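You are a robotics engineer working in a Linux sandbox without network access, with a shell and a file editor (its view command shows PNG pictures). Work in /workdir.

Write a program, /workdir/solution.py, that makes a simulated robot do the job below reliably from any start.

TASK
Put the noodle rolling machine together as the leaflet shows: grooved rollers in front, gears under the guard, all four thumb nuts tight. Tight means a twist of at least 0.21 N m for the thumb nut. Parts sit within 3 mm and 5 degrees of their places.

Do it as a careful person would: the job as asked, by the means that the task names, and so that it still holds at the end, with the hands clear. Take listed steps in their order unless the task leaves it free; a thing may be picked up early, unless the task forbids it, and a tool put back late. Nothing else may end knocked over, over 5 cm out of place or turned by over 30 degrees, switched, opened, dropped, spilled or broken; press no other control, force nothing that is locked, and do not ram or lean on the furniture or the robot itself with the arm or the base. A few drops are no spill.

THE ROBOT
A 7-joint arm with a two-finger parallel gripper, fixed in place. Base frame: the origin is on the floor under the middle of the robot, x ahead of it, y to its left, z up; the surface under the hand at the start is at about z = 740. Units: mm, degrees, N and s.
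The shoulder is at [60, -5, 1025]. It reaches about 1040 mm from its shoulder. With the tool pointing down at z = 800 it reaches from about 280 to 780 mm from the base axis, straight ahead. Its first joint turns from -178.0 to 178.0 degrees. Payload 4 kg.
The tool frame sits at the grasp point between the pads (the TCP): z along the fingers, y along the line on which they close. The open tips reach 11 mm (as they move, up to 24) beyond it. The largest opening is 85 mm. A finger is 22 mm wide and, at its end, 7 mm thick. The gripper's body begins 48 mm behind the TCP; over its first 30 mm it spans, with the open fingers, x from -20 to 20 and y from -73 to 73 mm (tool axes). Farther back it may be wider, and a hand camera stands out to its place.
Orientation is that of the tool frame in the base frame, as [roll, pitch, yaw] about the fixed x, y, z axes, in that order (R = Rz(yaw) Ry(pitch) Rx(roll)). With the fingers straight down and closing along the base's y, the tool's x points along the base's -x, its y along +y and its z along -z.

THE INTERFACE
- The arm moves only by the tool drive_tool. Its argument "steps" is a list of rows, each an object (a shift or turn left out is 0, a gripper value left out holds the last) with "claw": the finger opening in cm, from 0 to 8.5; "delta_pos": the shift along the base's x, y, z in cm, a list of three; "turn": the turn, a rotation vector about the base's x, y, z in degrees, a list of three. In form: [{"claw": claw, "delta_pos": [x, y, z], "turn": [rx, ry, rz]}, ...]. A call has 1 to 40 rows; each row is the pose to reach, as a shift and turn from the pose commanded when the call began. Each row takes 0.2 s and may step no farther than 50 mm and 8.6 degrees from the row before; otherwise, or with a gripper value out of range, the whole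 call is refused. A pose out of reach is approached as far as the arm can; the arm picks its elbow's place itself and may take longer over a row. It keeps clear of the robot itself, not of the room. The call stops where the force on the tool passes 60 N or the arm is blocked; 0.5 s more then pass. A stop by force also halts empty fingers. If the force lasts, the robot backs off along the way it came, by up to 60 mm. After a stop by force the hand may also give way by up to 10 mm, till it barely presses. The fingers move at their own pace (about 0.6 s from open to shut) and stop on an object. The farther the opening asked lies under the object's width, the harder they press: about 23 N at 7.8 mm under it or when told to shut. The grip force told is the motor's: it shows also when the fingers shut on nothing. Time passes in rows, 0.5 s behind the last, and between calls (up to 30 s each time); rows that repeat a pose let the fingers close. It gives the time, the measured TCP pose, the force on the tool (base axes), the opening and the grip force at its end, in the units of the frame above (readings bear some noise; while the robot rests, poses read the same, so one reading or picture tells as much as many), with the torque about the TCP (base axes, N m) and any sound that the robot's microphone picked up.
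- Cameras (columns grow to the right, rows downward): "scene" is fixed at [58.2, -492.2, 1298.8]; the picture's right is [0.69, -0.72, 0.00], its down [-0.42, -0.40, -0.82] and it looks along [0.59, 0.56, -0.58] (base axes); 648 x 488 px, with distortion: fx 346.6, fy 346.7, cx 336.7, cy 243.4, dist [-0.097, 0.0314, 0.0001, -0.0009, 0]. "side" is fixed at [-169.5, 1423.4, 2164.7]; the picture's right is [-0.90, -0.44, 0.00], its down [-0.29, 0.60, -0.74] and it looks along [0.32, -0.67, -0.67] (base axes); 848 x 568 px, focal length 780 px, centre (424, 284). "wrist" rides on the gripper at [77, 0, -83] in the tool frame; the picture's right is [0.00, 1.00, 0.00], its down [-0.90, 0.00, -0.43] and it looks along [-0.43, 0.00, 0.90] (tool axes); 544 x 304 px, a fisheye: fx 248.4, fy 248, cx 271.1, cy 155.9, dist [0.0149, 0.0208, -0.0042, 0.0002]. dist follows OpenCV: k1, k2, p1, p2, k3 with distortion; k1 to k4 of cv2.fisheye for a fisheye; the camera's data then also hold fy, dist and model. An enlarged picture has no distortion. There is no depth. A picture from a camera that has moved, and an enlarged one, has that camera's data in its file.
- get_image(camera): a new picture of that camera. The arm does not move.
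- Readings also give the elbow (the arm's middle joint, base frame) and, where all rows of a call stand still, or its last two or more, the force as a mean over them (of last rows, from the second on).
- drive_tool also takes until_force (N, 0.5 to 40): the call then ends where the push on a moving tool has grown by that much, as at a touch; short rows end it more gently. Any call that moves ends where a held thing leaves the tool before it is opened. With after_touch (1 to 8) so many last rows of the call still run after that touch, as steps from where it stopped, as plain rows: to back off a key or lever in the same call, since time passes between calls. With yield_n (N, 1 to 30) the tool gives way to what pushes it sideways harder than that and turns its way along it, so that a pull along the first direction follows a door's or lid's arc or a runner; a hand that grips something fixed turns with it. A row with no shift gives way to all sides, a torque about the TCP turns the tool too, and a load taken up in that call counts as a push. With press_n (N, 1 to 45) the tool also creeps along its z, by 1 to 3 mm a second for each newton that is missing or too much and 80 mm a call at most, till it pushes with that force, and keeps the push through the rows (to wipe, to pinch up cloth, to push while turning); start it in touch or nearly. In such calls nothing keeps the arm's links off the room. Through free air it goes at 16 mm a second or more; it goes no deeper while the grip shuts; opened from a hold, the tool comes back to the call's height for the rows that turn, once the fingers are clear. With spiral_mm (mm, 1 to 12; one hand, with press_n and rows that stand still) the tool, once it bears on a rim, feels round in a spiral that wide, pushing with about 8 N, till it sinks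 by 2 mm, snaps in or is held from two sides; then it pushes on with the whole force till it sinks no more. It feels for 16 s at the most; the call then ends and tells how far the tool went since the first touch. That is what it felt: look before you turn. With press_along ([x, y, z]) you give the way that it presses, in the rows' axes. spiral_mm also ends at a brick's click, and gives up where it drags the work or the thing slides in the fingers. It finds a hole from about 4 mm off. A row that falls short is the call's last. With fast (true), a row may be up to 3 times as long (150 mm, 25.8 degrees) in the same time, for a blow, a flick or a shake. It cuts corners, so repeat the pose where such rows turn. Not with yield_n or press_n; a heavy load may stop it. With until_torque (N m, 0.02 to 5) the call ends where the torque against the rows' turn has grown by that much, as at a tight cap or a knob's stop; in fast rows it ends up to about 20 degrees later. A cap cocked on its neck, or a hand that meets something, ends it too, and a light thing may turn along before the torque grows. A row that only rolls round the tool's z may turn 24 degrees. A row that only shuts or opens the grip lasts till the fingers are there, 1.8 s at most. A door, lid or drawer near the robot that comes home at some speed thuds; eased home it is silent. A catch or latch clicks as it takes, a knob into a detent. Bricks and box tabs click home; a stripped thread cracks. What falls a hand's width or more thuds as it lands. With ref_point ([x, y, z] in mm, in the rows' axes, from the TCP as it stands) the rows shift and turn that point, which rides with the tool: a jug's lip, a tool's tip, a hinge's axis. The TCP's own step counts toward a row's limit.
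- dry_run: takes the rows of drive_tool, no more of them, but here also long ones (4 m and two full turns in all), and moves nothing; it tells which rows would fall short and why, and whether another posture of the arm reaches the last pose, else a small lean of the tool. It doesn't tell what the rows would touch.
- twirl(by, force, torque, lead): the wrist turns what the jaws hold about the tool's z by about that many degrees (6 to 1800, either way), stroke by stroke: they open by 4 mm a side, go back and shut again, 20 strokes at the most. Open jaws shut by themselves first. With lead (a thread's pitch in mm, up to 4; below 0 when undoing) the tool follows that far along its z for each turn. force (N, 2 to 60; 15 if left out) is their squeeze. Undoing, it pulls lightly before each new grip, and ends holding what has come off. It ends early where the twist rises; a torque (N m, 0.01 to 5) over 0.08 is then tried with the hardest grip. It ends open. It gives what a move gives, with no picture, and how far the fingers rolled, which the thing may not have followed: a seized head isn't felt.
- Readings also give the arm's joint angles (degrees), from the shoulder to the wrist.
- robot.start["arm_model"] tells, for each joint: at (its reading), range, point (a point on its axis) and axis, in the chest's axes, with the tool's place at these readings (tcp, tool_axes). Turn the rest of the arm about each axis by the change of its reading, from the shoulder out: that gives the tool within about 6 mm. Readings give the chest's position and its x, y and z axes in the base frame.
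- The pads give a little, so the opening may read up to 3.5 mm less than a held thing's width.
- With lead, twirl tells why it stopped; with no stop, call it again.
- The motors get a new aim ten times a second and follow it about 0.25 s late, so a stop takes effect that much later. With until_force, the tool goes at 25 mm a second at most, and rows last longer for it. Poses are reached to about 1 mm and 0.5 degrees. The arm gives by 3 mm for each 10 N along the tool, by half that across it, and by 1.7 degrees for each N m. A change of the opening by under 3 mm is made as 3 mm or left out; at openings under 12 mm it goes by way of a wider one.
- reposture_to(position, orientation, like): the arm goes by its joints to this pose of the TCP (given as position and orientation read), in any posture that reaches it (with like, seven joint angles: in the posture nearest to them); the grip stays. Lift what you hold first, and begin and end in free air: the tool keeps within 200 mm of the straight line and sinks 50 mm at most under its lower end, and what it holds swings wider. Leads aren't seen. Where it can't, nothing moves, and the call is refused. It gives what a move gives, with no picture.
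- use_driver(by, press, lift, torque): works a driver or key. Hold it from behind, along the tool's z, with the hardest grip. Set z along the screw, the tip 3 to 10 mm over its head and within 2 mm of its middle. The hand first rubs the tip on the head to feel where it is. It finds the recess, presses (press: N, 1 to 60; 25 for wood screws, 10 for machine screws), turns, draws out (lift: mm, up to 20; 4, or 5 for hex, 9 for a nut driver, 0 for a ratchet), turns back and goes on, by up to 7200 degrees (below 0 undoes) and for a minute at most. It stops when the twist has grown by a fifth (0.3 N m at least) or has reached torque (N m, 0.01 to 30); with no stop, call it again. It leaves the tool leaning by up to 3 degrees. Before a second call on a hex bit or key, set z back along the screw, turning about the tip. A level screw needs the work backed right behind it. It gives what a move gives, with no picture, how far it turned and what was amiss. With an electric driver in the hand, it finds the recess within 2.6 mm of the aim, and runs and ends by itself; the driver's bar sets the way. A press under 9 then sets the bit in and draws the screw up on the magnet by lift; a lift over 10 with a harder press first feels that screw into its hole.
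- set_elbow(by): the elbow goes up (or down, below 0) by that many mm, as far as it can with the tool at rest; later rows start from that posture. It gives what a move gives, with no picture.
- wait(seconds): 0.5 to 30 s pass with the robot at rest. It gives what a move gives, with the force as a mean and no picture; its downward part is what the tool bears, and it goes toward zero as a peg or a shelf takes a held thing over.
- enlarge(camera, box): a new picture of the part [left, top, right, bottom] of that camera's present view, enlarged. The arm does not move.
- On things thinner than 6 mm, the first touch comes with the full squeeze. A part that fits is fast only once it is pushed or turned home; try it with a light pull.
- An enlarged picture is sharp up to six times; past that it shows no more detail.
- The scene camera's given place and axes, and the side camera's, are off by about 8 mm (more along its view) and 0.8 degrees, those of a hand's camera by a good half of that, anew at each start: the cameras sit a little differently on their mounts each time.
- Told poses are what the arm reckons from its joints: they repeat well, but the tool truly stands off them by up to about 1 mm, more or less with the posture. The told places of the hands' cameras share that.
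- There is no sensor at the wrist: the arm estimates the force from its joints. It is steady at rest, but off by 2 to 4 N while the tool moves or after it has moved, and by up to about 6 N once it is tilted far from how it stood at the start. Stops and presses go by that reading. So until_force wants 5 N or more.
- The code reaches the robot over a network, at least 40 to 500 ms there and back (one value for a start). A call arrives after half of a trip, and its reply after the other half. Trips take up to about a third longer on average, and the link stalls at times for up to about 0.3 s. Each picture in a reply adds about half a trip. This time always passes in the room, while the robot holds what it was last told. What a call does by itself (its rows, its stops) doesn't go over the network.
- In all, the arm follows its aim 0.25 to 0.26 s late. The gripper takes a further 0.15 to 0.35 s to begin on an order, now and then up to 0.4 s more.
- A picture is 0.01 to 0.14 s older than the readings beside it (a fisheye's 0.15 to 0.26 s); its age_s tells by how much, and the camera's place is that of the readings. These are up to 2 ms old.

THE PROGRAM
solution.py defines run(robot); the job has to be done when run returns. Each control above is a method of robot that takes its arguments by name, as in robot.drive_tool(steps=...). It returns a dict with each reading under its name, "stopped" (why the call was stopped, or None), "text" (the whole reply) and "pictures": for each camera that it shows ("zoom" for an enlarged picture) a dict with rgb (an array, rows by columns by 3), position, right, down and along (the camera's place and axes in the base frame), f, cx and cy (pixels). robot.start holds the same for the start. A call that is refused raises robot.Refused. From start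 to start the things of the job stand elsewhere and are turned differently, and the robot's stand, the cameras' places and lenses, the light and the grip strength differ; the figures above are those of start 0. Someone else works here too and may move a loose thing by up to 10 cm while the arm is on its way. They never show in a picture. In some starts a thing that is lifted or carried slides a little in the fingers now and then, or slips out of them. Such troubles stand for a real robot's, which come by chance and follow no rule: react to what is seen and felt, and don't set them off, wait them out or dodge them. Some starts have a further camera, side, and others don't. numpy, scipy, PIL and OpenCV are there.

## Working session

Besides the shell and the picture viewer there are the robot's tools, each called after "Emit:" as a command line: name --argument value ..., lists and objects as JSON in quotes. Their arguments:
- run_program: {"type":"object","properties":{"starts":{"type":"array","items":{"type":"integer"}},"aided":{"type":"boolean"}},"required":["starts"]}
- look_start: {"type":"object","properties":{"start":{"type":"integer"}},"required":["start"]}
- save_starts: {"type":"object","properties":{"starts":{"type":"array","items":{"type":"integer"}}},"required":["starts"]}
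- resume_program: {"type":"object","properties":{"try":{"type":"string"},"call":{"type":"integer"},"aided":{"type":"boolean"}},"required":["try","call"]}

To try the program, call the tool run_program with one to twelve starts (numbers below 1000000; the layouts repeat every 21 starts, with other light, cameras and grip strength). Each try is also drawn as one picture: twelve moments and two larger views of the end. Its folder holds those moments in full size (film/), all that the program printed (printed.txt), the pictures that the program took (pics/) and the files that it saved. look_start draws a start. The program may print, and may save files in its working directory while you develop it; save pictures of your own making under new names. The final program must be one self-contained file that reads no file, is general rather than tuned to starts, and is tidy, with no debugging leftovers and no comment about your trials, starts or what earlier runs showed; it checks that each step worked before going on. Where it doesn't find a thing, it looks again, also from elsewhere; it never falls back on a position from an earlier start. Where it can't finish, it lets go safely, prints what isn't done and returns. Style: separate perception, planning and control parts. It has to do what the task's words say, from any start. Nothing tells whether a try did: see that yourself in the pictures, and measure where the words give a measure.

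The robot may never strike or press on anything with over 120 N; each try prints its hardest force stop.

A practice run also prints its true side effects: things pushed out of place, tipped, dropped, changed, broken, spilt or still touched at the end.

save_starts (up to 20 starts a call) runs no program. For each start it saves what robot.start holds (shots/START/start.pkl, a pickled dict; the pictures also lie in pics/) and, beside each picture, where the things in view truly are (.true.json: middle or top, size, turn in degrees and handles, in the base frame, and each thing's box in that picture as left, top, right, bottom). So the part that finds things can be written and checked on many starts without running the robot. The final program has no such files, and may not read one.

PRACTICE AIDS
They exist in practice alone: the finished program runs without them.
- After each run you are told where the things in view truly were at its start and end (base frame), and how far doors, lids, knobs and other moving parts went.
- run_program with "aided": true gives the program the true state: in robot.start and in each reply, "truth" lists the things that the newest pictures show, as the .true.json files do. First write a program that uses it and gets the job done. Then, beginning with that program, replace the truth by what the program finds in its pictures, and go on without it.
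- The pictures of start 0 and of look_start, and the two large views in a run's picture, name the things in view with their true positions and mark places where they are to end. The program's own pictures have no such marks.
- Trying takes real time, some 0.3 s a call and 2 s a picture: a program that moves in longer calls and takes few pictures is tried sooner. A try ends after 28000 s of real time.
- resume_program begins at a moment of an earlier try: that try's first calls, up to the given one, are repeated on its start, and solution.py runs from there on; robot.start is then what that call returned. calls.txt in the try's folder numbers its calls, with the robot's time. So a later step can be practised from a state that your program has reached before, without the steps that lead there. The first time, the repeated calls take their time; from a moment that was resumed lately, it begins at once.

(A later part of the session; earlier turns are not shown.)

```bash
cd /workdir; ls runs | tail -15; ls runs/025_start6; tail -5 runs/025_start6/calls.txt; cat runs/025_start6/printed.txt | tail; df -h /workdir /tmp | cat; du -sh runs; free -m; ps aux --sort=-%mem | head -8
```

```text
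024_start6
024_start7
024_start8
025_start0
025_start10
025_start13
025_start14
025_start15
025_start16
025_start18
025_start2
025_start4
025_start6
025_start7
025_start8
calls.txt
film
film.png
pics
printed.txt
q.txt
solution.py
40 64.0 s enlarge
41 66.7 s drive_tool
42 66.7 s enlarge
43 69.6 s drive_tool
44 69.7 s enlarge
calib 8 8 [ 1.16  9.73  9.12  0.29  0.41 -0.14 -0.48  0.27 -6.74 -0.2   0.24 -0.02] rms 1.04
calib 8 8 [-0.01 -0.    0.01 -0.    0.    0.01 -0.03 -0.   -0.01 -0.    0.   -0.01] rms 1.04
Filesystem      Size  Used Avail Use% Mounted on
/dev/vda        252G  3.2G   79G   4% /
/dev/vda        252G  3.2G   79G   4% /
1.6G	runs
               total        used        free      shared  buff/cache   available
Mem:            3984         282        3796          13          59        3702
Swap:              0           0           0
USER       PID %CPU %MEM    VSZ   RSS TTY      STAT START   TIME COMMAND
root         1  0.3  0.3  66324 13976 ?        S<Ll 12:28   1:13 /process_api --firecracker-init --addr 0.0.0.0:2024 --max-ws-buffer-size 32768 --block-local-connections --log-vsock-port 5002 --control-vsock-port 5001 --listen-vsock-port 2024 --tcp-readiness-only --auth-required
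agent    32334  0.0  0.1   7112  4240 ?        R    18:05   0:00 ps aux --sort=-%mem
agent    32335  0.0  0.0   7696  3236 ?        S    18:05   0:00 head -8
agent    32320  0.0  0.0   5956  3216 ?        S    18:05   0:00 bash /dev/fd/3
agent      433  0.0  0.0   5956  3184 ?        Ss   12:28   0:00 bash /dev/fd/3
agent    32321  0.0  0.0   5696  2664 ?        S    18:05   0:00 bash /dev/fd/3
```

```bash
cd /workdir; for s in 0 2 4 7 8 10 13 14 15 16 18; do echo "== $s: $(ls runs/025_start$s | tr '\n' ' ')"; tail -1 runs/025_start$s/calls.txt 2>/dev/null; tail -1 runs/025_start$s/q.txt 2>/dev/null | cut -c1-80; tail -2 runs/025_start$s/printed.txt 2>/dev/null| cut -c1-200; done; ls -la --time-style=full-iso runs/025_start6 runs/025_start0
```

```text
== 0: pics printed.txt q.txt solution.py 
42 drive_tool t=69.8 [376.5, 505.9, 1175.5] [179.9, -18.1, 59.3] q=[56.3, 27.6, 
calib 8 8 [ -0.67 -15.8   18.02   0.5   -0.35  -0.14 -11.23   2.44  -2.05  -0.54   0.14   0.08] rms 0.98
calib 8 8 [ 0.    0.02  0.07  0.01  0.01  0.07 -0.23  0.05  0.02  0.    0.04 -0.06] rms 0.94
== 2: pics printed.txt q.txt solution.py 
40 drive_tool t=67.7 [441.6, 535.5, 1174.4] [-179.9, -22.9, 54.1] q=[51.3, 34.2,
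calib 8 8 [ 3.59  1.15  7.6   0.71 -0.36 -0.53  1.7   2.05  2.3  -0.37 -0.04  0.17] rms 2.28
calib 8 8 [-0.01 -0.   -0.06 -0.   -0.    0.01 -0.03  0.    0.03  0.    0.   -0.01] rms 2.39
== 4: pics printed.txt q.txt solution.py 
42 set_elbow t=67.7 [-25.5, 618.3, 1165.4] [-179.6, -28.3, 97.7] q=[83.5, 24.9, 
calib 8 8 [-0.4   8.29  7.7   0.3  -0.6  -0.77 -0.22  3.72  2.8  -0.21  0.1   0.09] rms 1.46
calib 8 8 [ 0.07  0.15 -0.02  0.08 -0.   -0.16  0.22 -0.44  0.12 -0.08 -0.04  0.16] rms 1.16
== 7: pics printed.txt q.txt solution.py 
42 set_elbow t=70.3 [-32.8, 648.1, 1168.5] [-180.0, -23.2, 98.3] q=[88.7, 34.5, 
calib 8 8 [ 7.76 11.57 11.09  0.52 -0.44  0.17  3.07 -1.28 -2.78  0.17 -0.17  0.07] rms 0.95
calib 8 8 [-0.    0.    0.    0.    0.   -0.    0.   -0.01 -0.   -0.   -0.    0.  ] rms 0.96
== 8: pics printed.txt q.txt solution.py 
40 set_elbow t=79.5 [-32.0, 650.0, 1166.7] [-179.9, -23.0, 97.9] q=[91.0, 34.3, 
calib 8 8 [-4.32  0.35  1.75  0.22  0.73 -0.75  2.53 -1.3  -5.51 -0.29 -0.19  0.26] rms 2.0
calib 8 8 [-0.06  0.05  0.05  0.02  0.04 -0.13  0.32 -0.26  0.09 -0.04 -0.07  0.12] rms 0.82
== 10: pics printed.txt q.txt solution.py 
41 drive_tool t=76.2 [-62.5, 617.9, 1169.0] [-180.0, -23.4, 100.8] q=[96.0, 28.7
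calib 8 8 [ 2.89  9.3   2.22  0.36 -0.4  -0.84  2.91  1.77 -2.52 -0.21  0.49  0.06] rms 1.22
calib 8 8 [ 0.04  0.02  0.08  0.02 -0.01 -0.07  0.14 -0.   -0.03 -0.   -0.02  0.07] rms 1.3
== 13: pics printed.txt q.txt solution.py 
38 drive_tool t=72.1 [438.4, 481.4, 1177.2] [-179.9, -23.0, 52.2] q=[44.2, 26.5,
calib 8 8 [ 8.84 -3.89  7.15  0.38 -0.53 -0.55 -0.89 -0.41  5.27 -0.32  0.42  0.04] rms 1.18
calib 8 8 [-0.    0.   -0.02  0.   -0.    0.   -0.02 -0.01  0.03 -0.    0.   -0.  ] rms 1.17
== 14: pics printed.txt q.txt solution.py 
37 drive_tool t=74.8 [437.6, 533.9, 1170.1] [-180.0, -23.0, 54.5] q=[49.4, 33.6,
calib 8 8 [ 6.47 -5.43 -8.73 -0.76 -0.06  0.34  3.55  2.55 -2.26 -0.25 -0.24  0.05] rms 2.01
calib 8 8 [-0.01  0.   -0.26 -0.02  0.01  0.04 -0.07 -0.22  0.26 -0.03  0.01 -0.03] rms 1.67
== 15: pics printed.txt q.txt solution.py 
42 set_elbow t=76.3 [-33.6, 648.9, 1174.8] [-179.7, -23.1, 97.7] q=[89.5, 35.0, 
calib 8 8 [ 4.64  5.43  4.64  0.3  -0.33 -0.14  3.57 -0.73  3.19  0.24 -0.31 -0.11] rms 0.93
calib 8 8 [ 0.02  0.06 -0.02  0.01 -0.   -0.05  0.14 -0.1   0.07 -0.01 -0.02  0.05] rms 0.76
== 16: pics printed.txt q.txt solution.py 
41 set_elbow t=73.3 [31.1, 616.1, 1174.9] [-179.9, -18.2, 92.9] q=[84.0, 32.5, -
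calib 8 8 [ 7.22 19.05  1.23  0.57  0.01  0.61 -0.67 -0.94 -3.11  0.31  0.14 -0.05] rms 1.19
calib 8 8 [ 0.04  0.07  0.13  0.03 -0.   -0.06  0.17  0.   -0.2  -0.   -0.02  0.07] rms 0.93
== 18: pics printed.txt q.txt solution.py 
42 drive_tool t=69.3 [351.9, 569.3, 1175.4] [-179.7, -23.3, 62.9] q=[60.6, 30.2,
calib 5 8 [  4.22 -34.96  -1.34  -0.81  -0.38  -0.45  -2.01  -2.98   3.38  -0.12   0.19   0.25] rms 0.78
calib 8 8 [-0.2  -0.05  0.2   0.01  0.05 -0.05  0.23  0.07 -0.27 -0.02 -0.02  0.07] rms 1.04
runs/025_start0:
total 144
drwxr-xr-x  4 agent agent   4096 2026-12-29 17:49:14.986455914 +0000 .
drwxr-xr-x 55 agent agent   4096 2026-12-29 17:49:21.906456206 +0000 ..
drwxr-xr-x  2 agent agent   4096 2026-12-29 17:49:58.930457768 +0000 .link
drwxr-xr-x  2 agent agent   4096 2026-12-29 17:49:58.923385807 +0000 pics
-rw-r--r--  1 agent agent    198 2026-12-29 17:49:39.818456962 +0000 printed.txt
-rw-r--r--  1 agent agent   4389 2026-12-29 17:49:58.358457744 +0000 q.txt
-rw-r--r--  1 agent agent 118496 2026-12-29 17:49:10.424555258 +0000 solution.py

runs/025_start6:
total 1492
drwxr-xr-x  4 agent agent    4096 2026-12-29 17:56:58.994475485 +0000 .
drwxr-xr-x 55 agent agent    4096 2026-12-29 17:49:21.906456206 +0000 ..
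-rw-r--r--  1 agent agent     857 1970-01-01 00:00:00.000000000 +0000 calls.txt
drwxr-xr-x  2 agent agent    4096 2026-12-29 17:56:58.522475465 +0000 film
-rw-r--r--  1 agent agent 1372738 1970-01-01 00:00:00.000000000 +0000 film.png
drwxr-xr-x  2 agent agent    4096 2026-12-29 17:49:50.010457392 +0000 pics
-rw-r--r--  1 agent agent     186 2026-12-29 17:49:30.050456550 +0000 printed.txt
-rw-r--r--  1 agent agent    4626 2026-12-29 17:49:49.346457364 +0000 q.txt
-rw-r--r--  1 agent agent  118496 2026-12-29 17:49:01.114652939 +0000 solution.py
```

```bash
cd /workdir; cat src/c_vision.py src/d_finding.py
```

```text
# ======================================================================================
# Perception: pictures, fitting shapes to them, and finding things
# ======================================================================================

BENCH_COLOUR = np.array([186.0, 158.0, 112.0])


def rise(value, low, high):
    return np.clip((value - low) / (high - low), 0.0, 1.0)


def nearest_pixel(image, pixels, *layer):
    columns = np.clip(np.rint(pixels[..., 0]), 0, image.shape[1] - 1).astype(int)
    rows = np.clip(np.rint(pixels[..., 1]), 0, image.shape[0] - 1).astype(int)
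    return image[(rows, columns) + layer]


class View:
    """A picture without distortion, its camera's pose, and the shapes that stand before the lens."""

    def __init__(self, rgb, focal, centre, pose, screens=(), gain=1.0):
        self.rgb, self.focal, self.centre, self.pose = rgb, focal, np.array(centre, float), pose
        self.screens, self.gain = list(screens), gain
        self.size = np.array(rgb.shape[1::-1])
        self.tone = cv2.GaussianBlur(np.sqrt(255.0 * rgb.astype(np.float32)), (0, 0), 0.8)
        self.cache = {}

    @property
    def eye(self):
        return self.pose[:3, 3]

    def project(self, points):
        local = apply(inverse(self.pose), points)
        return local[..., :2] / np.maximum(local[..., 2:], 1.0) * self.focal + self.centre

    def contains(self, pixels, border=3):
        return ((pixels >= border) & (pixels < self.size - border)).all(-1)

    def grain(self, point):
        """The size of a pixel at a point."""
        return max(apply(inverse(self.pose), point)[2], 20.0) / self.focal

    def shrunk(self, factor):
        if factor <= 1:
            return self
        if factor not in self.cache:
            rgb = cv2.resize(self.rgb, None, fx=1 / factor, fy=1 / factor, interpolation=cv2.INTER_AREA)
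            self.cache[factor] = View(rgb, self.focal / factor, (self.centre + 0.5) / factor - 0.5, self.pose)
        small = self.cache[factor]
        small.pose, small.screens, small.gain = self.pose, self.screens, self.gain
        return small

    def shows(self, points, others=()):
        """Which points are in the picture and not behind the hand or one of the other things."""
        seen = self.contains(self.project(points))
        for shape, pose in self.screens + list(others):
            if not seen.any():
                break
            local, eye = apply(inverse(pose), points[seen]), apply(inverse(pose), self.eye)
            to_middle = shape.middle - eye
            if to_middle @ to_middle - (unit(local - eye) @ to_middle).max() ** 2 < (shape.radius + 2) ** 2:
                seen[seen] = ~shape.hides(eye, local, 0.8)
        return seen

    def vacant(self, others, colour=None):
        """1 for the pixels that neither the hand nor a known thing takes up; with a colour, only solids of it count."""
        mask = np.ones(self.rgb.shape[:2], np.uint8)
        for shape, pose in self.screens + list(others):
            for solid in shape.solids:
                corners = apply(pose, solid.wire(1000 if isinstance(solid, Box) else solid.radius / 2))
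                counts = colour is None or (solid.colour or shape.colour) in (colour, None)
                if counts and apply(inverse(self.pose), corners)[:, 2].min() > 2:
                    cv2.fillConvexPoly(mask, cv2.convexHull(np.rint(self.project(corners)).astype(np.int32)), 0)
        mask[[0, -1]] = mask[:, [0, -1]] = 0
        return mask

    def paint(self, name):
        """How well each pixel matches a named colour, from 0 to 1."""
        if "red" not in self.cache:
            red, green, blue = cv2.split(cv2.GaussianBlur(self.rgb, (0, 0), 0.7).astype(np.float32)
                                         * np.float32(self.gain) + 6)
            warm, yellow = np.log(red / green), np.log(green / blue)
            light = (red + green + blue) / (BENCH_COLOUR.sum() + 18)
            tint, redness = yellow + 0.5 * np.abs(warm), warm - 0.6 * yellow
            plain = rise(tint, 0.37, 0.31)
            self.cache.update(
                red=rise(redness, 0.10, 0.25), green=rise(warm, -0.05, -0.2),
                brass=rise(yellow, 0.42, 0.58) * rise(redness, 0.1, 0.0) * rise(warm, -0.15, -0.05),
                pale=plain * rise(light, 0.45, 0.65), grey=rise(tint, 0.30, 0.20) * rise(light, 0.5, 0.7),
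                dark=np.maximum(plain * rise(light, 0.95, 0.7), rise(light, 0.42, 0.3) * rise(np.abs(warm), 0.5, 0.35)),
                wood=rise(np.hypot(warm - 0.15, 0.7 * (yellow - 0.34)), 0.1, 0.06) * rise(light, 0.3, 0.4))
        return self.cache[name]

    def contours(self):
        """How strong an edge runs through or next to each pixel, for eight directions of its normal."""
        if "contours" not in self.cache:
            dx, dy = (cv2.Sobel(self.tone, cv2.CV_32F, *order, scale=0.25) for order in ((1, 0), (0, 1)))
            layers = []
            for angle in np.arange(8) * np.pi / 8:
                across = np.linalg.norm(dx * np.cos(angle) + dy * np.sin(angle), axis=2)
                along = np.linalg.norm(dy * np.cos(angle) - dx * np.sin(angle), axis=2)
                strength = np.maximum(across - along, 0).astype(np.float32) ** 2
                layers.append(cv2.blur(cv2.dilate(strength / (strength + 100), np.ones((3, 3))), (3, 3)))
            self.cache["contours"] = np.stack(layers, 2)
        return self.cache["contours"]


class Tracing:
    """The edges of a posed shape in one view: where they should lie, and the contrast across them."""

    def __init__(self, shape, pose, view, others, reach):
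        points, tangents, self.silhouette, _ = shape.outline(apply(inverse(pose), view.eye))
        points, tangents = apply(pose, points), tangents @ pose[:3, :3].T
        seen = view.shows(points, others)
        self.view, self.points, self.silhouette = view, points[seen], self.silhouette[seen]
        self.pixels = view.project(self.points)
        along = unit(view.project(self.points + 0.1 * tangents[seen]) - self.pixels)
        self.normals = along[:, ::-1] * [-1, 1]
        self.weights = np.where(self.silhouette, 1.0, 0.4)
        self.offsets = np.arange(-reach, reach + 0.1, 0.5)
        self.contrast = np.zeros((0, len(self.offsets)))
        if seen.any():
            steps = np.arange(-reach - 0.5, reach + 0.6, 0.5)[None, :, None] * self.normals[:, None]
            lines = [(self.pixels[:, None] + steps + side * along[:, None]).astype(np.float32) for side in (-1.5, 0, 1.5)]
            profile = sum(cv2.remap(view.tone, line, None, cv2.INTER_CUBIC, borderMode=cv2.BORDER_REPLICATE)
                          for line in lines) / 3
            self.contrast = np.linalg.norm(profile[:, 2:] - profile[:, :-2], axis=2)

    def slopes(self, pivot):
        """How far each edge moves across itself for each of the six motions of a pivot frame."""
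        motions = [pivot @ twist(0.01 * row) @ inverse(pivot) for row in np.eye(6)]
        return np.column_stack([((self.view.project(apply(m, self.points)) - self.pixels) * self.normals).sum(1)
                                for m in motions]) / 0.01

    def matches(self):
        """The offset and the trust of the picture's edge that goes with each sample."""
        before, peak, after = self.contrast[:, :-2], self.contrast[:, 1:-1], self.contrast[:, 2:]
        offsets, reach = self.offsets[1:-1], self.offsets[-1]
        merit = np.sqrt(peak) * ((peak >= before) & (peak > after) & (peak > 2.5))
        best = np.arange(len(peak)), (merit * np.exp(-1.1 * (offsets / reach) ** 2)).argmax(1)
        fine = offsets + 0.25 * (before - after) / np.minimum(before - 2 * peak + after, -1e-6)
        return np.where(merit[best] > 0, fine[best], 0.0), np.minimum(merit[best] ** 2 / 10, 1.0)


def rough_fit(shape, pose, views, pivot, spread, others=()):
    """Searches the whole spread of poses for the one that lays the most edges on edges."""
    random = np.random.default_rng(0)
    for _ in range(2):
        sway = 2.2 * (np.max(spread[:3]) + 0.7 * np.radians(np.max(spread[3:])) * shape.radius)
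        middle = apply(pose, shape.middle)
        small = [view.shrunk(int(np.clip(sway / view.grain(middle) / 22 + 0.7, 1, 4))) for view in views]
        reach = int(np.clip(max(sway / view.grain(middle) for view in small), 6, 40))
        tracings = [Tracing(shape, pose, view, others, reach) for view in small]
        thin = slice(None, None, 1 + sum(len(t.points) for t in tracings) // 500)
        slopes = np.vstack([t.slopes(pivot) for t in tracings])[thin]
        if len(slopes) < 10:
            return pose
        power = np.vstack([t.contrast for t in tracings])[thin].astype(np.float32) ** 2
        power = power / (power + 50) * np.concatenate([t.weights for t in tracings])[thin, None]
        best = np.zeros((1, 6))
        for level in range(4):
            width = max(1, int(reach / 2 ** (level + 1)))
            eased = cv2.blur(cv2.dilate(power, np.ones((1, width | 1))), ((width + 1) | 1, 1))
            tried = np.vstack([best, best[random.integers(len(best), size=1200)]
                               + random.normal(size=(1200, 6)) * spread * 0.45 ** level])
            columns = np.clip(np.rint(2 * (tried @ slopes.T + reach)), 0, 4 * reach).astype(int)
            merit = eased[np.arange(len(slopes)), columns].mean(1) - 0.004 * ((tried / spread) ** 2).sum(1)
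            best = tried[np.argsort(-merit)[:10]]
        pose = pivot @ twist(best[0]) @ inverse(pivot) @ pose
        spread = 0.3 * spread
    return pose


def weigh(tracing, reach):
    offsets, trust = tracing.matches()
    weights = trust * tracing.weights / (1 + (4 * offsets / reach) ** 2)
    return offsets, weights * min(1.0, 150 / max(len(offsets), 1)) / 0.5 ** 2


def fine_fit(bodies, views, pivot, spread, others=(), change=np.zeros(6), reaches=(5, 4, 3, 2.5, 2.5)):
    """The motion that best lays the edges of some (shape, pose) pairs, moved as one, on the pictures' edges.

    They move about the pivot frame, by about the spread (three shifts, three turns).
    """
    stiffness = np.array(spread, float) ** -2
    for reach in reaches:
        normal, right = np.diag(stiffness), -change * stiffness
        posed = [(shape, pivot @ twist(change) @ inverse(pivot) @ pose) for shape, pose in bodies]
        for view, (k, body) in itertools.product(views, enumerate(posed)):
            tracing = Tracing(*body, view, list(others) + posed[:k] + posed[k + 1:], reach)
            slopes, (offsets, weights) = tracing.slopes(pivot), weigh(tracing, reach)
            normal, right = normal + (slopes.T * weights) @ slopes, right + slopes.T @ (weights * offsets)
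        change = untwist(twist(np.linalg.solve(normal, right)) @ twist(change))
    return pivot @ twist(change) @ inverse(pivot)


def fit(shape, pose, views, pivot, spread, others=()):
    """The pose, within about the spread of a guess, that best explains the pictures' edges."""
    rough = rough_fit(shape, pose, views, pivot, np.array(spread, float), others)
    change = untwist(inverse(pivot) @ rough @ inverse(pose) @ pivot)
    return fine_fit([(shape, pose)], views, pivot, spread, others, change) @ pose


def skin_in_sight(shape, pose, eye, count):
    """About so many skin points that face the eye and have a colour of their own, and those colours."""
    eye = apply(inverse(pose), eye)
    facing = (unit(eye - shape.skin[:, :3]) * shape.skin[:, 3:]).sum(1)
    chance = np.random.default_rng(0).random(len(facing))
    rows = np.flatnonzero((facing > chance) & (shape.colours != "steel"))
    rows = rows[::1 + len(rows) // (2 * count)]
    rows = rows[~shape.hides(eye, shape.skin[rows, :3] + 0.5 * shape.skin[rows, 3:], 0.0)]
    return apply(pose, shape.skin[rows, :3]), shape.colours[rows]


def edge_support(shape, pose, view, others):
    """For each sample of the silhouette, how well an edge of the picture lies on it."""
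    tracing = Tracing(shape, pose, view, others, 3)
    offsets, trust = tracing.matches()
    return (np.minimum(2 * trust, 1) * rise(np.abs(offsets), 1.8, 0.8))[tracing.silhouette]


def agreement(shape, pose, views, others=()):
    """How well a posed shape explains the pictures, from 0 to 1, by its edges and by its colours."""
    edges, colours = [], []
    for view in views:
        view = view.shrunk(int(np.clip(0.45 / view.grain(apply(pose, shape.middle)), 1, 4)))
        edges += list(edge_support(shape, pose, view, others))
        points, names = skin_in_sight(shape, pose, view.eye, 150)
        seen = view.shows(points, others)
        colours += [nearest_pixel(view.paint(name), pixel) for name, pixel in zip(names[seen], view.project(points[seen]))]
    if len(edges) < 15 or len(colours) < 5:
        return 0.0
    return float(np.mean(edges) * min(1.0, np.mean(colours) / 0.7))


def coarse(shape, view, point):
    """The view, made as coarse as a search for the shape allows."""
    return view.shrunk(int(np.clip(max(shape.radius / 45, 0.8) / view.grain(point) + 0.5, 1, 5)))


@functools.lru_cache(maxsize=None)
def aspect(shape, colour, eye):
    """A few skin points of a colour, and a few silhouette points with their tangents, as an eye sees them."""
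    skin, names = skin_in_sight(shape, np.eye(4), np.array(eye), 40)
    points, tangents, silhouette, _ = shape.outline(np.array(eye))
    rows = np.flatnonzero(silhouette)[::1 + silhouette.sum() // 80]
    return skin[names == colour], points[rows], tangents[rows]


def sweep(shape, colour, rests, view, spots, vacant):
    """Tries each resting pose at each spot on the bench; gives (merit, pose) for the likeliest ones."""
    paint, contours = view.paint(colour) * vacant, view.contours() * vacant[..., None]
    to_camera, found = inverse(view.pose), []
    cells = np.unique(np.floor(spots[:, :2] / 80), axis=0, return_inverse=True)[1].ravel()

    def lookup(points, steps):
        x, y, z = (points[:, k].astype(np.float32) + steps[:, k, None] for k in range(3))
        scale = view.focal / np.maximum(z, 1)
        columns, rows = (np.clip(u * scale + (middle + 0.5), 0, size - 1).astype(np.int32)
                         for u, middle, size in zip((x, y), view.centre.tolist(), view.size.tolist()))
        return rows, columns

    for cell in range(cells.max() + 1):
        places = spots[cells == cell]
        anchor = places.mean(0)
        steps = ((places - anchor) @ to_camera[:3, :3].T).astype(np.float32)
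        for rest in rests:
            local = to_camera @ moved(rest, anchor)
            skin, points, tangents = aspect(shape, colour, tuple(np.round(-local[:3, 3] @ local[:3, :3] / 50) * 50))
            pixels = lookup(apply(local, skin), steps)
            inside = paint[pixels].sum(1) / np.maximum(vacant[pixels].sum(1), 0.6 * len(skin) + 1)
            likely = np.flatnonzero(inside > 0.55)
            if len(likely):
                points, tangents = apply(local, points), tangents @ local[:3, :3].T
                along = tangents[:, :2] - points[:, :2] * tangents[:, 2:] / points[:, 2:]
< truncated lines 278-323 >
...olour that gives the bench round the base its standard colour."""
    spots = grid(machine @ shift(z=-PLATE), (-200, 150), (-260, 260), 6)
    colours = [nearest_pixel(view.rgb, view.project(spots[view.shows(spots, [(BASE, machine)])])) for view in views]
    return BENCH_COLOUR / np.median(np.vstack(colours), axis=0)


def calibrate(views, machine, spread):
    """The machine's frame and the correction of the hand camera's pose that make views of the base agree."""
    sightings = []
    for view in views:
        seen = fit(BASE, machine, [view], machine, (spread, spread, spread, 0.6, 0.6, 1.0))
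        seen = fine_fit([(BASE, seen)], [view], seen, (3, 3, 3, 0.6, 0.6, 0.6)) @ seen
        if agreement(BASE, seen, [view]) > 0.5:
            tracing = Tracing(BASE, seen, view, (), 2.5)
            slopes, weights = tracing.slopes(seen), weigh(tracing, 2.5)[1]
            doubt = np.linalg.inv((slopes.T * weights) @ slopes) + np.diag([0.15, 0.15, 0.15, 0.05, 0.05, 0.05]) ** 2
            sightings.append((view.pose, seen, np.linalg.cholesky(np.linalg.inv(doubt)).T))

    def mismatch(change):
        pose, correction = machine @ twist(change[:6]), twist(change[6:])
        errors = [root @ untwist(inverse(seen) @ camera @ inverse(correction) @ inverse(camera) @ pose)
                  for camera, seen, root in sightings]
        return np.concatenate(errors + [change[6:] / [8, 8, 8, 1, 1, 1], pose[:2, 2] / 0.002,
                                        [(pose[2, 3] - BENCH_HEIGHT - PLATE) / 1.0]])

    if len(sightings) < 4:
        return None
    solution = least_squares(mismatch, np.zeros(12), loss="soft_l1", f_scale=1.5)
    print('calib', len(sightings), len(views), np.round(solution.x, 2), 'rms', np.sqrt(np.mean(solution.fun ** 2)).round(2))  # DEV
    return machine @ twist(solution.x[:6]), twist(solution.x[6:])


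def bench_limits(views, machine):
    """The ranges of x and y, in the machine's frame, that the bench top spans."""
    xs, ys = np.arange(-400, 600, 5), np.arange(-900, 900, 5)
    spots = grid(machine @ shift(z=-PLATE), (-400, 600), (-900, 900), 5)
    wood = sum(nearest_pixel(view.paint("wood"), view.project(spots)) * view.contains(view.project(spots)) for view in views)
    wood = cv2.morphologyEx((wood.reshape(len(xs), -1) > 0.7).astype(np.uint8), cv2.MORPH_OPEN, np.ones((3, 3)))
    _, labels, stats, _ = cv2.connectedComponentsWithStats(wood)
    top = labels == 1 + stats[1:, cv2.CC_STAT_AREA].argmax()
    return xs[top.sum(1) > 25][[0, -1]], ys[top.sum(0) > 20][[0, -1]]


def find_leaflet(views, machine):
    """The pose of the leaflet's board, which leans behind the base."""
    lean = turn(Y, 29)
    rim = np.vstack([np.linspace((0, -1, 0), (0, 1, 0), 24)] + [np.linspace((0, s, 0), (0, s, 1), 12) for s in SIGNS])
    inner, outer = (apply(lean, rim * [0, 210 - inset, 100] + [0, 0, inset]) for inset in (5, -5))
    spots = grid(machine @ shift(z=-PLATE), (120, 280), (-120, 120), 3)
    best = (-np.inf, None)
    for yaw in range(-8, 9):
        rest, merit = frame((0, 0, 0), *(machine @ turn(Z, yaw))[:3, :3].T), 0
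        for view, (points, colour) in itertools.product(views, ((inner, "pale"), (outer, "wood"))):
            pixels = view.project(spots[:, None] + apply(rest, points))
            merit = merit + ((nearest_pixel(view.paint(colour), pixels) - 0.5) * view.contains(pixels)).sum(1)
        best = max(best, (merit.max(), moved(rest, spots[merit.argmax()])), key=lambda item: item[0])
    return fit(LEAFLET, best[1] @ lean, views, best[1], (4, 4, 0.7, 0.1, 1, 1))


def level_frame(pose):
    """The upright frame at a pose's origin that is turned as the pose is."""
    return shift(*place_of(pose)) @ turn(Z, bearing(pose[:3, 0]))


def sightings(kind, pose, views, others):
    """The three views at most that show most of a thing."""
    shares = [view.shows(skin_in_sight(kind.shape, pose, view.eye, 40)[0], others).mean() for view in views]
    return [views[k] for k in np.argsort(shares)[::-1][:3] if shares[k] > max(0.3, 0.6 * max(shares))]


def likeness(kind, pose, views, others):
    """The agreement of a thing with the views, with extra weight on what tells it from its like."""
    merit = agreement(kind.shape, pose, views, others)
    if kind.telltale is not None:
        support = np.concatenate([edge_support(kind.telltale, pose, view, others) for view in views])
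        merit *= 0.6 + 0.4 * (support.mean() if len(support) > 10 else 0.5)
    return merit


def refit(thing, views, others):
    """Refines the pose of a resting thing, and gives its likeness."""
    thing.pose = fit(thing.kind.shape, thing.pose, views, level_frame(thing.pose), thing.play, others)
    return likeness(thing.kind, thing.pose, views, others)


def fit_in_hand(kind, pose, view, tool):
    """The refined pose of a held part, and its agreement; a part that has slid is searched for more widely."""
    best = fit(kind.shape, pose, [view], tool, (1.5, 0.5, 1.0, 0.5, 0.5 if kind is NUT else 1.5, 0.5))
    merit = agreement(kind.shape, best, [view]) + 0.08
    down = unit(tool[:3, :3] @ (-Z @ tool[:3, :3] * [1, 0, 1]))
    for tilt, sunk in itertools.product(both_ways(10), (0, 8, 16, 24)):
        if merit < 0.85:
            guess = moved(tool @ turn(Y, tilt) @ inverse(tool) @ pose, sunk * down)
            wide = fit(kind.shape, guess, [view], tool, (4, 0.5, 4, 0.7, 5, 0.7))
            best, merit = max((best, merit), (wide, agreement(kind.shape, wide, [view])), key=lambda item: item[1])
    return best, merit


def guesses(kind, rests, views, area, others, beneath):
    """Rough poses of a kind, with their merits, in an area (a level frame and its ranges of x and y)."""
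    shape, found = kind.shape, []
    for view in views:
        view = coarse(shape, view, place_of(area[0]))
        grain, vacant = view.grain(place_of(area[0])), view.vacant(others) * view.vacant(beneath, kind.colour)
        spots = grid(*area, 2 * grain)
        mask = cv2.morphologyEx((view.paint(kind.colour) > 0.5) * vacant, cv2.MORPH_OPEN, np.ones((3, 3)))
        reach = 2 * int((75 if kind is RACK else 0.15 * shape.radius + 4) / grain) + 1
        pixels = view.project(spots + Z * apply(rests[0], shape.middle)[2] * 1.5)
        spots = spots[(nearest_pixel(cv2.dilate(mask, np.ones((reach, reach))), pixels) > 0) & view.contains(pixels)]
        yaws = spaced(0, kind.period, np.degrees((7 if beneath else 4.5) * grain / shape.radius))
        turned = [turn(Z, yaw) @ rest for rest in rests for yaw in (yaws[:1] if kind is NUT and abs(rest[2, 2]) > 0.99 else yaws)]
        if len(spots):
            found += sweep(shape, kind.colour, turned, view, spots, vacant)
    return found


def search(kind, rests, views, areas, count, others, beneath=()):
    """Things of a kind that the views show in some areas, the likeliest first, with their likenesses.

    They lie beside the other things, or perched on those that are beneath.
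    """
    shape, tried, found = kind.shape, [], []
    rough = [guess for area in areas for guess in guesses(kind, rests, views, area, others, beneath)]
    others = [*others, *beneath]
    for merit, pose in sorted(rough, key=lambda item: -item[0]):
        if merit < 0.75 or len(tried) >= 2 * count + (25 if beneath else 5):
            break
        if all(abs(old[2, 3] - pose[2, 3]) > 4 or
               shape.distance(apply(inverse(old) @ pose, shape.sketch)).max() > 0.1 * shape.radius + 2 for old in tried):
            tried.append(pose)
            thing, seen_in = Thing(kind, pose, perched=bool(beneath)), sightings(kind, pose, views, others)
            if seen_in:
                merit = refit(thing, seen_in, others)
                explained = np.mean([shape.outline(apply(inverse(thing.pose), view.eye))[2].sum() for view in seen_in])
                found.append((merit * explained ** 0.3, merit, thing))
    return [item[1:] for item in sorted(found, key=lambda item: -item[0])]
DEBUG = []  # DEV


class Scene:
    """What is known of the bench: the machine, the fixtures and the parts."""

    def __init__(self, machine):
        self.machine, self.parts, self.holders = machine, [], []
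        self.last_seen, self.unreviewed, self.misses = {}, [], []
        self.limits = np.array([[-300, 340], [-650, 650]])
        self.leaflet, self.unseen = None, [((140, 400), (-350, 300), (0, 290)), ((-300, 400), (-700, 700), (0, 100))]

    @property
    def bench(self):
        return level_frame(self.machine) @ shift(z=-PLATE)

    def bodies(self, *without):
        """Everything that stands on the bench, as (shape, pose) pairs."""
        things = [thing.body for thing in self.parts + self.holders if thing not in without]
        return [(BASE, self.machine)] + [(LEAFLET, self.leaflet)] * (self.leaflet is not None) + things

    def obstacles(self, *without):
        """Everything that the hand must keep clear of, but for the bench top."""
        room = [(WALL, self.bench @ shift(self.limits[0, 1])), ROBOT_STAND]
        return self.bodies(*without) + room + [(block_of_room(*box), self.machine) for box in self.unseen]

    def surroundings(self, *without):
        return self.obstacles(*without) + [(BENCH, self.bench)]

    def drop_risk(self, points):
        """How bad it is to lose a part at these points: high up, over the machine, or near the bench's edge."""
        local = apply(inverse(self.bench), points)
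        inside = np.minimum(local[:, :2] - self.limits[:, 0], self.limits[:, 1] - local[:, :2]).min(1)
        beside = np.max(np.abs(local[:, :2]) - [75, 95], axis=1)
        return 20 * rise(inside, 90, 0) + 3 * rise(beside, 30, 0) + local[:, 2] / 60

    def assembly(self, *without):
        return [(BASE, self.machine)] + [part.body for part in self.parts if part.fitted and part not in without]

    def loose(self, kind=None):
        return [part for part in self.parts if not part.fitted and kind in (None, part.kind)]

    def missing(self, kind):
        return kind.count - sum(thing.kind is kind for thing in self.parts + self.holders)

    def chart(self, views):
        """Finds the bench's edges and the leaflet in views from above."""
        self.limits, self.leaflet = np.array(bench_limits(views, self.machine)), find_leaflet(views, self.machine)
        self.unseen = []

    def area_round(self, point, reach):
        """The part of the bench round a point: a level frame and its ranges of x and y."""
        middle = np.clip(apply(inverse(self.bench), point)[:2], self.limits[:, 0] + 60, self.limits[:, 1] - 60)
        return self.bench @ shift(*middle), *np.clip(self.limits - middle[:, None], -reach, reach)

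    def forget(self, part, last_seen):
        self.parts.remove(part)
        self.last_seen[part.kind] = last_seen
        self.unreviewed.append(last_seen)

    def plausible(self, thing):
        """Whether a thing can be where it seems to be: on the bench, in free room, and not twice looked for in vain."""
        local = apply(inverse(self.bench), thing.middle)[:2]
        return ((local > self.limits[:, 0] + 5).all() and (local < self.limits[:, 1] - 5).all()
                and sum(np.linalg.norm((thing.pose - miss)[:3, 2:] * [40, 1]) < 20 for miss in self.misses) < 2
                and all(np.linalg.norm(thing.middle - other.middle) > 15 for other in self.parts if other.kind is thing.kind)
                and (thing.kind in (RACK, STAND) or clearance(*thing.body, self.bodies(), 0.0) > -4))

    def admit(self, found, least):
        for merit, thing in found:
            DEBUG.append((thing.kind.name, merit, self.plausible(thing), thing))  # DEV
            if merit > least and self.missing(thing.kind) and self.plausible(thing):
                (self.parts if thing.kind in PARTS else self.holders).append(thing)
                note('  found', thing.kind.name, thing.middle, thing.kind.rank(thing.pose), thing.perched, '%.2f' % merit) if self.last_seen else None  # DEV

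    def update(self, views, area, fallen):
        """Forgets the loose parts that the views don't show in their places, and searches an area for what is missing."""
        for part in self.loose():
            others, points = self.bodies(part), apply(part.pose, part.kind.shape.sketch)
            seen_in = [view for view in views if view.shows(points, others).mean() > 0.7][:3]
            if seen_in and likeness(part.kind, part.pose, seen_in, others) < 0.4 and refit(part, seen_in, others) < 0.45:
                note('  gone', part.kind.name, part.middle)  # DEV
                self.forget(part, part.middle)
        for kind in PARTS[:7] + [RACK, STAND] * (not self.parts) + PARTS[7:]:
            if self.missing(kind):
                rests = sum(kind.rests, []) if fallen or kind is WHEEL else kind.rests[0]
                self.admit(search(kind, rests, views, [area], self.missing(kind), self.bodies()), 0.55 if fallen else 0.45)
        if not any(map(self.missing, PARTS)):
            self.unreviewed = []

    def perches(self, area):
        """The levels at which a part may lie if not flat on the bench: just over an area, and on the machine."""
        return ([(area[0] @ shift(z=height), *area[1:]) for height in (3, 15)]
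                + [(self.machine @ shift(z=height), (-90, 100), (-125, 115)) for height in (45, 70, 90, 110)])

    def find_perched(self, views, areas):
        """Searches for missing parts that lean or lie on something, and gives those found."""
        known, beneath = len(self.parts), self.assembly() + [holder.body for holder in self.holders]
        for kind in PARTS:
            if self.missing(kind):
                others = [(LEAFLET, self.leaflet)] + [part.body for part in self.loose()]
                self.admit(search(kind, kind.leaning, views, areas, self.missing(kind), others, beneath), 0.62)
        return self.parts[known:]

    def local_correction(self, view, near, hidden_by):
        """The small motion that takes the assembly to where a close view shows it."""
        pivot = shift(*near) @ turn(Z, bearing(self.machine[:3, 0]))
        coarse_view = view.shrunk(int(np.clip(0.25 / view.grain(near) + 0.5, 1, 3)))
        return fine_fit(self.assembly(), [coarse_view], pivot, (0.6, 0.6, 0.3, 0.03, 0.03, 0.12), hidden_by,
                        reaches=(8, 6, 4, 3, 2.5))


def knurl_angle(view, pose):
    """How far a thumb nut is turned, within the angle between two ridges of its knurl."""
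    angles = np.radians(bearing(view.eye - place_of(pose)) + np.arange(-51.5, 51.5, 0.5))
    radii = np.linspace(13, 15, 12)[:, None]
    rim = np.stack(np.broadcast_arrays(radii * np.cos(angles), radii * np.sin(angles), NUT_TOP - 0.5), -1)
    shade = cv2.remap(view.tone.mean(2), view.project(rim + place_of(pose)).astype(np.float32), None, cv2.INTER_LINEAR).min(0)
    shade = shade - np.polyval(np.polyfit(angles, shade, 2), angles)
    return np.degrees(np.angle(shade @ np.exp(1j * KNURL_RIDGES * angles))) / KNURL_RIDGES
```

```bash
cd /workdir/dev; cat t_rev.py; cat scenes.py | head -40; ls ../runs/024_start0/d | head -12; dmesg 2>/dev/null | tail -3
```

```text
from scenes import *
NM={id(k.shape):k for k in PARTS+[RACK,STAND]}
def scene_at(run,call,tag='review'):
    fs=sorted(glob.glob(f'/workdir/runs/{run}/d/*_{call}_{tag}.pkl')); D=[load_dump(f) for f in fs]
    st=max((f for f in glob.glob(f'/workdir/runs/{run}/s/*.pkl') if int(os.path.basename(f)[:-4])<=call),key=lambda f:int(os.path.basename(f)[:-4]))
    sc=from_state(st)[0]; fitted=[p for p in sc.parts if p.fitted]
    sc.parts=[Thing(NM[id(s)],p,any(gap(p,q.pose)[0]<3 for q in fitted)) for s,p in D[0][1] if id(s) in NM and NM[id(s)] in PARTS]
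    return sc,[d[0] for d in D]
if __name__=='__main__':
  ims=[]
  for a in sys.argv[1:]:
    run,call,*drop=a.split(':'); sc,views=scene_at(run,int(call))
    l=[l for l in open(f'/workdir/runs/{run}/log.txt') if l.startswith(f'[{call}]   review')][0]; pt=np.array([float(x) for x in l.split('review [')[1].split(']')[0].split()])
    for d in drop: sc.parts.remove([p for p in sc.parts if d in p.kind.name][-1])
    area=sc.area_round(pt,170); DEBUG.clear(); t0=time.time(); n=len(sc.parts); sc.update(views,area,True); t1=time.time(); k=len(DEBUG); sc.find_perched(views,sc.perches(area))
    print(a,'%.0f %.0f s'%(t1-t0,time.time()-t1),[(round(m,2),int(p)) for _,m,p,t in DEBUG[:k]][:5],'perched',[(round(m,2),int(p)) for _,m,p,t in DEBUG[k:]][:5],[(t.kind.name,apply(inverse(sc.machine),t.middle),t.pose[2,:3]) for t in sc.parts[n:]])
    for t in sc.parts[n:]:
        if t.perched:
          for v in views:
            im=draw(v,[t.body],2,False,sc.bodies(t)); u=v.project(t.middle)*2; r=int(2.8*t.kind.shape.radius/v.grain(t.middle))+20
            ims.append(cv2.resize(cv2.getRectSubPix(im,(2*r,2*r),tuple(map(float,u))),(260,260)))
  if ims: mont(ims,'/workdir/pics/a.png',6)
from lib import *
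KK={k.name:k for k in PARTS+[RACK,STAND]}
def from_state(f):
    d=pickle.load(open(f,'rb')); sc=Scene(d['machine']); sc.limits,sc.leaflet,sc.unseen=d['limits'],d['leaflet'],[]
    sc.parts=[Thing(KK[n],p,ft) for n,p,ft in d['parts']]; sc.holders=[Thing(KK[n],p) for n,p,ft in d['holders']]
    seats=seats_of_leaflet()
    for s,i in zip(seats,d['seats']): s.part=None if i is None else sc.parts[i]
    return sc,seats,d
def scene_of(i):
    fs=[f for f in glob.glob(f'/workdir/runs/*_start*/s/*.pkl') if int(f.split('_start')[1].split('/')[0])%21==i and 20<int(os.path.basename(f)[:-4])<48]
    if fs: return from_state(sorted(fs)[-1])[0]
    if os.path.exists(f'found{i}.pkl'):
        d=pickle.load(open(f'found{i}.pkl','rb')); sc=Scene(level_frame(d['M'])); sc.limits=np.array([d['xr'],d['yr']]); sc.leaflet=d['leaflet']; sc.unseen=[]
        for n,T in d['things']: (sc.holders if KK[n] in(RACK,STAND) else sc.parts).append(Thing(KK[n],T))
        return sc
def top(sc,extra=(),s=0.42):
    im=np.full((int(900*s),int(1400*s),3),255,np.uint8); B=inverse(sc.bench)
    px=lambda P:(np.stack([700-apply(B,P)[:,1],500-apply(B,P)[:,0]],1)*s).astype(np.int32)
    for sh,T,c in [(a,b,(0,0,0)) for a,b in sc.bodies()]+[(a,b,(255,0,0)) for a,b in extra]:
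        for so in (sh.solids[:1] if sh is LEAFLET else sh.solids): cv2.polylines(im,[cv2.convexHull(px(apply(T,so.wire(10))))],True,c,1)
    (x0,x1),(y0,y1)=sc.limits; cv2.polylines(im,[px(apply(sc.bench,[(x0,y0,0),(x0,y1,0),(x1,y1,0),(x1,y0,0)]))],True,(0,150,0),1)
    c=px(SHOULDER[None])[0]
    for r in(720,900): cv2.circle(im,tuple(map(int,c)),int(r*s),(0,0,255),1)
    return im
if __name__=='__main__':
    ims=[]
    for i in range(21):
        sc=scene_of(i)
        if sc is None: print(i,'none'); continue
        w=sc.loose(WHEEL)[0]; print(i,len(sc.parts),'wheel bench xy',apply(inverse(sc.bench),place_of(w.pose)),'axis',w.pose[:3,0],'z',w.pose[:3,2],'rel az %.0f'%wrap(bearing(w.pose[:3,0])-bearing(w.middle-SHOULDER)),sc.limits.ravel())
        if i in (0,1,2,7,9,14,17,19,6):
            im=top(sc); cv2.putText(im,str(i),(5,20),0,0.7,(255,0,0),2); ims.append(im)
    mont(ims,'/workdir/pics/a.png',3)
001_41_survey.pkl
002_41_survey.pkl
003_41_survey.pkl
004_41_survey.pkl
005_41_survey.pkl
006_41_survey.pkl
007_41_survey.pkl
008_41_survey.pkl
009_44_see.pkl
010_50_hold.pkl
011_51_machine.pkl
012_64_inspect.pkl
```

```bash
cd /workdir; cat src/g_arm.py; sed -n 270,283p src/c_vision.py; sed -n 1,40p src/d_finding.py
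```

```text
# ======================================================================================
# Control: the arm and its cameras
# ======================================================================================

class Setback(Exception):
    """A step didn't go as planned; the job looks again and tries anew."""


class Impasse(Exception):
    """The job can't go on."""


def straight(start, goal, step=10.0):
    """Poses on the straight way between two poses."""
    rotation = untwist(goal @ inverse(start))[3:]
    count = int(max(gap(start, goal)[0], 3 * np.linalg.norm(rotation)) / step) + 2
    return [between_poses(start, goal, part) for part in np.linspace(0, 1, count)]


def between_poses(a, b, part):
    pose = turn(untwist(b @ inverse(a))[3:], part) @ a
    pose[:3, 3] = a[:3, 3] + part * (b[:3, 3] - a[:3, 3])
    return pose


def paced(poses, speed):
    """One pose for each row along a path, starting and ending gently; the speed is in mm a row."""
    steps = [max(distance / speed, angle / min(8.0, speed / 2)) for distance, angle in map(gap, poses, poses[1:])]
    run = np.r_[0.0, np.cumsum(steps)]
    ramp = max(1.0, speed / 12)
    for count in itertools.count(1):
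        shares = np.minimum(1.0, np.minimum(np.arange(1, count + 1), np.arange(count, 0, -1)) / ramp)
        if shares.sum() >= run[-1]:
            break
    places = np.interp(np.cumsum(shares) * run[-1] / shares.sum(), run + 1e-9 * np.arange(len(run)), np.arange(len(run)))
    legs = np.minimum(places.astype(int), len(poses) - 2)
    return [between_poses(poses[leg], poses[leg + 1], place - leg) for leg, place in zip(legs, places)]


class Arm:
    """Moves the tool to poses in the base frame."""

    def __init__(self, robot):
        self.robot, self.reply = robot, robot.start

    @property
    def tool(self):
        pose = shift(*self.reply["position"])
        pose[:3, :3] = Rotation.from_euler("xyz", self.reply["orientation"], degrees=True).as_matrix()
        return pose

    @property
    def opening(self):
        return float(np.clip(self.reply["gripper_width"], 0, 85))

    @property
    def roll(self):
        return self.reply["joint angles"][6]

    @property
    def drift(self):
        """How far the joints are from the posture with the elbow up."""
        return np.abs(self.reply["joint angles"] - Posture(self.tool).joints).max()

    @property
    def force(self):
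        return np.array(self.reply["force"])

    @property
    def lost_hold(self):
        return "left the tool" in (self.reply["stopped"] or "")

    def drive(self, poses, opening=None, **options):
        """Runs one row for each pose; tells whether all were run."""
        before = self.tool
        for first in range(0, len(poses), 40):
            rows = [{"delta_pos": list((place_of(pose) - place_of(before)) / 10),
                     "turn": list(np.round(untwist(pose @ inverse(before))[3:], 4))} for pose in poses[first:first + 40]]
            if opening is not None:
                rows[0]["claw"] = float(np.clip(opening, 0, 85)) / 10
            self.reply = self.robot.drive_tool(steps=rows, **options)
            if self.reply["stopped"]:
                return False
            before = poses[first + len(rows) - 1]
        return True

    def follow(self, path, speed=44.0, **options):
        return self.drive(paced(path, speed) + [path[-1]] * 2, **options) and max(gap(self.tool, path[-1])) < 4

    def line(self, goal, speed=30.0, **options):
        return self.follow(straight(self.tool, goal), speed, **options)

    def slide(self, by, speed, **options):
        """Shifts the tool without turning it."""
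        count, tool = int(np.ceil(np.linalg.norm(by) / speed)), self.tool
        return self.drive([moved(tool, by * min(1.0, row / max(count, 1))) for row in range(1, count + 2)], **options)

    def aim(self, goal, point):
        """Goes to a pose nearby, and corrects until a point that rides with the tool is where that pose puts it."""
        if not self.line(goal, 12.0, until_force=8):
            return
        for _ in range(2):
            if gap(self.tool, goal)[1] > 0.27:
                self.line(goal, 12.0)
        for _ in range(4):
            error = apply(goal, point) - apply(self.tool, point)
            if np.linalg.norm(error) > 0.42:
                self.slide(error, 2.0)

    def feel_in(self, way):
        """Feels round for the hole while pressing lightly along a way."""
        self.drive([self.tool] * 3, press_n=8, spiral_mm=3, press_along=list(way))

    def spin(self, angle, opening, sink=0.0):
        """Sets the fingers, and then turns the upright tool clockwise as it sinks."""
        tool = self.tool
        shares = np.r_[0, spanning(0, 1, 23.5 / max(abs(angle), 1)), 1]
        return self.drive([moved(turn(-Z, share * angle) @ moved(tool, -place_of(tool)), place_of(tool) - share * sink * Z)
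                           for share in shares], opening)

    def set_opening(self, opening):
        self.drive([self.tool] * 3, opening)

    def raise_elbow(self):
        self.reply = self.robot.set_elbow(by=150)

    def reposture(self):
        """Brings the joints into the posture with the elbow up; tells whether they can get there."""
        try:
            self.reply = self.robot.reposture_to(position=self.reply["position"], orientation=self.reply["orientation"],
                                                 like=Posture(self.tool).joints.tolist())
        except self.robot.Refused:
            return False
        return True


class HandCamera:
    """Takes enlarged pictures with the camera on the wrist."""

    def __init__(self, arm):
        self.arm, self.lens = arm, arm.reply["pictures"]["wrist"]
        self.mount, self.gain = inverse(arm.tool) @ camera_pose(self.lens), 1.0

    def pixel(self, direction):
        matrix = np.array([[self.lens["f"], 0, self.lens["cx"]], [0, self.lens["fy"], self.lens["cy"]], [0, 0, 1]])
        flat = np.array([[direction[:2] / max(direction[2], 1e-3)]])
        return cv2.fisheye.distortPoints(flat, matrix, np.array(self.lens["dist"], float))[0, 0]

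    def picture(self, point, radius):
        """A view of what lies within a radius of a point."""
        tool = self.arm.tool
        direction = apply(inverse(tool @ self.mount), point)
        half = max(self.lens["f"] * np.arctan2(radius, np.linalg.norm(direction)), 24)
        size = np.array(self.lens["rgb"].shape[1::-1])
        middle = np.clip(self.pixel(direction), 20, size - 20)
        box = np.r_[np.maximum(middle - half, 0), np.minimum(middle + half, size)]
        zoom = self.arm.robot.enlarge(camera="wrist", box=[int(edge) for edge in box])["pictures"]["zoom"]
        return View(zoom["rgb"], zoom["f"], (zoom["cx"], zoom["cy"]), tool @ self.mount,
                    [(hand_shape(round(self.arm.opening)), tool)], self.gain)
            local = to_camera @ moved(rest, anchor)
            skin, points, tangents = aspect(shape, colour, tuple(np.round(-local[:3, 3] @ local[:3, :3] / 50) * 50))
            pixels = lookup(apply(local, skin), steps)
            inside = paint[pixels].sum(1) / np.maximum(vacant[pixels].sum(1), 0.6 * len(skin) + 1)
            likely = np.flatnonzero(inside > 0.55)
            if len(likely):
                points, tangents = apply(local, points), tangents @ local[:3, :3].T
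                along = tangents[:, :2] - points[:, :2] * tangents[:, 2:] / points[:, 2:]
                layers = np.rint(np.arctan2(along[:, 0], -along[:, 1]) / (np.pi / 8)).astype(int) % 8
                pixels = lookup(points, steps[likely])
                edges = contours[pixels + (layers,)].sum(1) / np.maximum(vacant[pixels].sum(1), 0.75 * len(points))
                merit = 0.5 * inside[likely] + edges
                found.append((merit.max(), moved(rest, places[likely[merit.argmax()]])))
    return sorted(found, key=lambda item: -item[0])


def camera_pose(picture):
    pose = frame(picture["position"], picture["right"], picture["down"], picture["along"])
    pose[:3, :3] = Rotation.from_matrix(pose[:3, :3]).as_matrix()
    return pose


def fixed_view(picture):
    """The view of one of the cameras in the room."""
    matrix = np.array([[picture["f"], 0, picture["cx"]], [0, picture["f"], picture["cy"]], [0, 0, 1]])
    rgb = cv2.undistort(picture["rgb"], matrix, np.array(picture.get("dist", np.zeros(5)), float))
    return View(rgb, picture["f"], (picture["cx"], picture["cy"]), camera_pose(picture))


def grid(pose, x, y, step):
    """Points of a level grid in a frame, at the height of that frame."""
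    flat = np.mgrid[x[0]:x[1]:step, y[0]:y[1]:step].reshape(2, -1).T
    return apply(pose, np.column_stack([flat, np.zeros(len(flat))]))


def find_base(view):
    """The machine's frame as a far view shows it, or None."""
    spots = grid(shift(z=BENCH_HEIGHT), (-300, 1000), (-900, 900), 7)
    pixels = view.project(spots + PLATE * Z)
    red = cv2.erode(view.paint("red"), np.ones((9, 9)))
    spots = spots[(nearest_pixel(red, pixels) > 0.5) & view.shows(spots)]
    if not len(spots):
        return None
    rests, small = [turn(Z, yaw) @ shift(z=PLATE) for yaw in range(-90, 90, 5)], coarse(BASE, view, spots.mean(0))
    found = sweep(BASE, "red", rests, small, spots, small.vacant(()))
    if found:
        pose = fit(BASE, found[0][1], [view], found[0][1], (6, 6, 6, 0.7, 0.7, 3))
        if agreement(BASE, pose, [view]) > 0.55:
            return pose
    return None


def bench_gain(views, machine):
    """The gain for each colour that gives the bench round the base its standard colour."""
```

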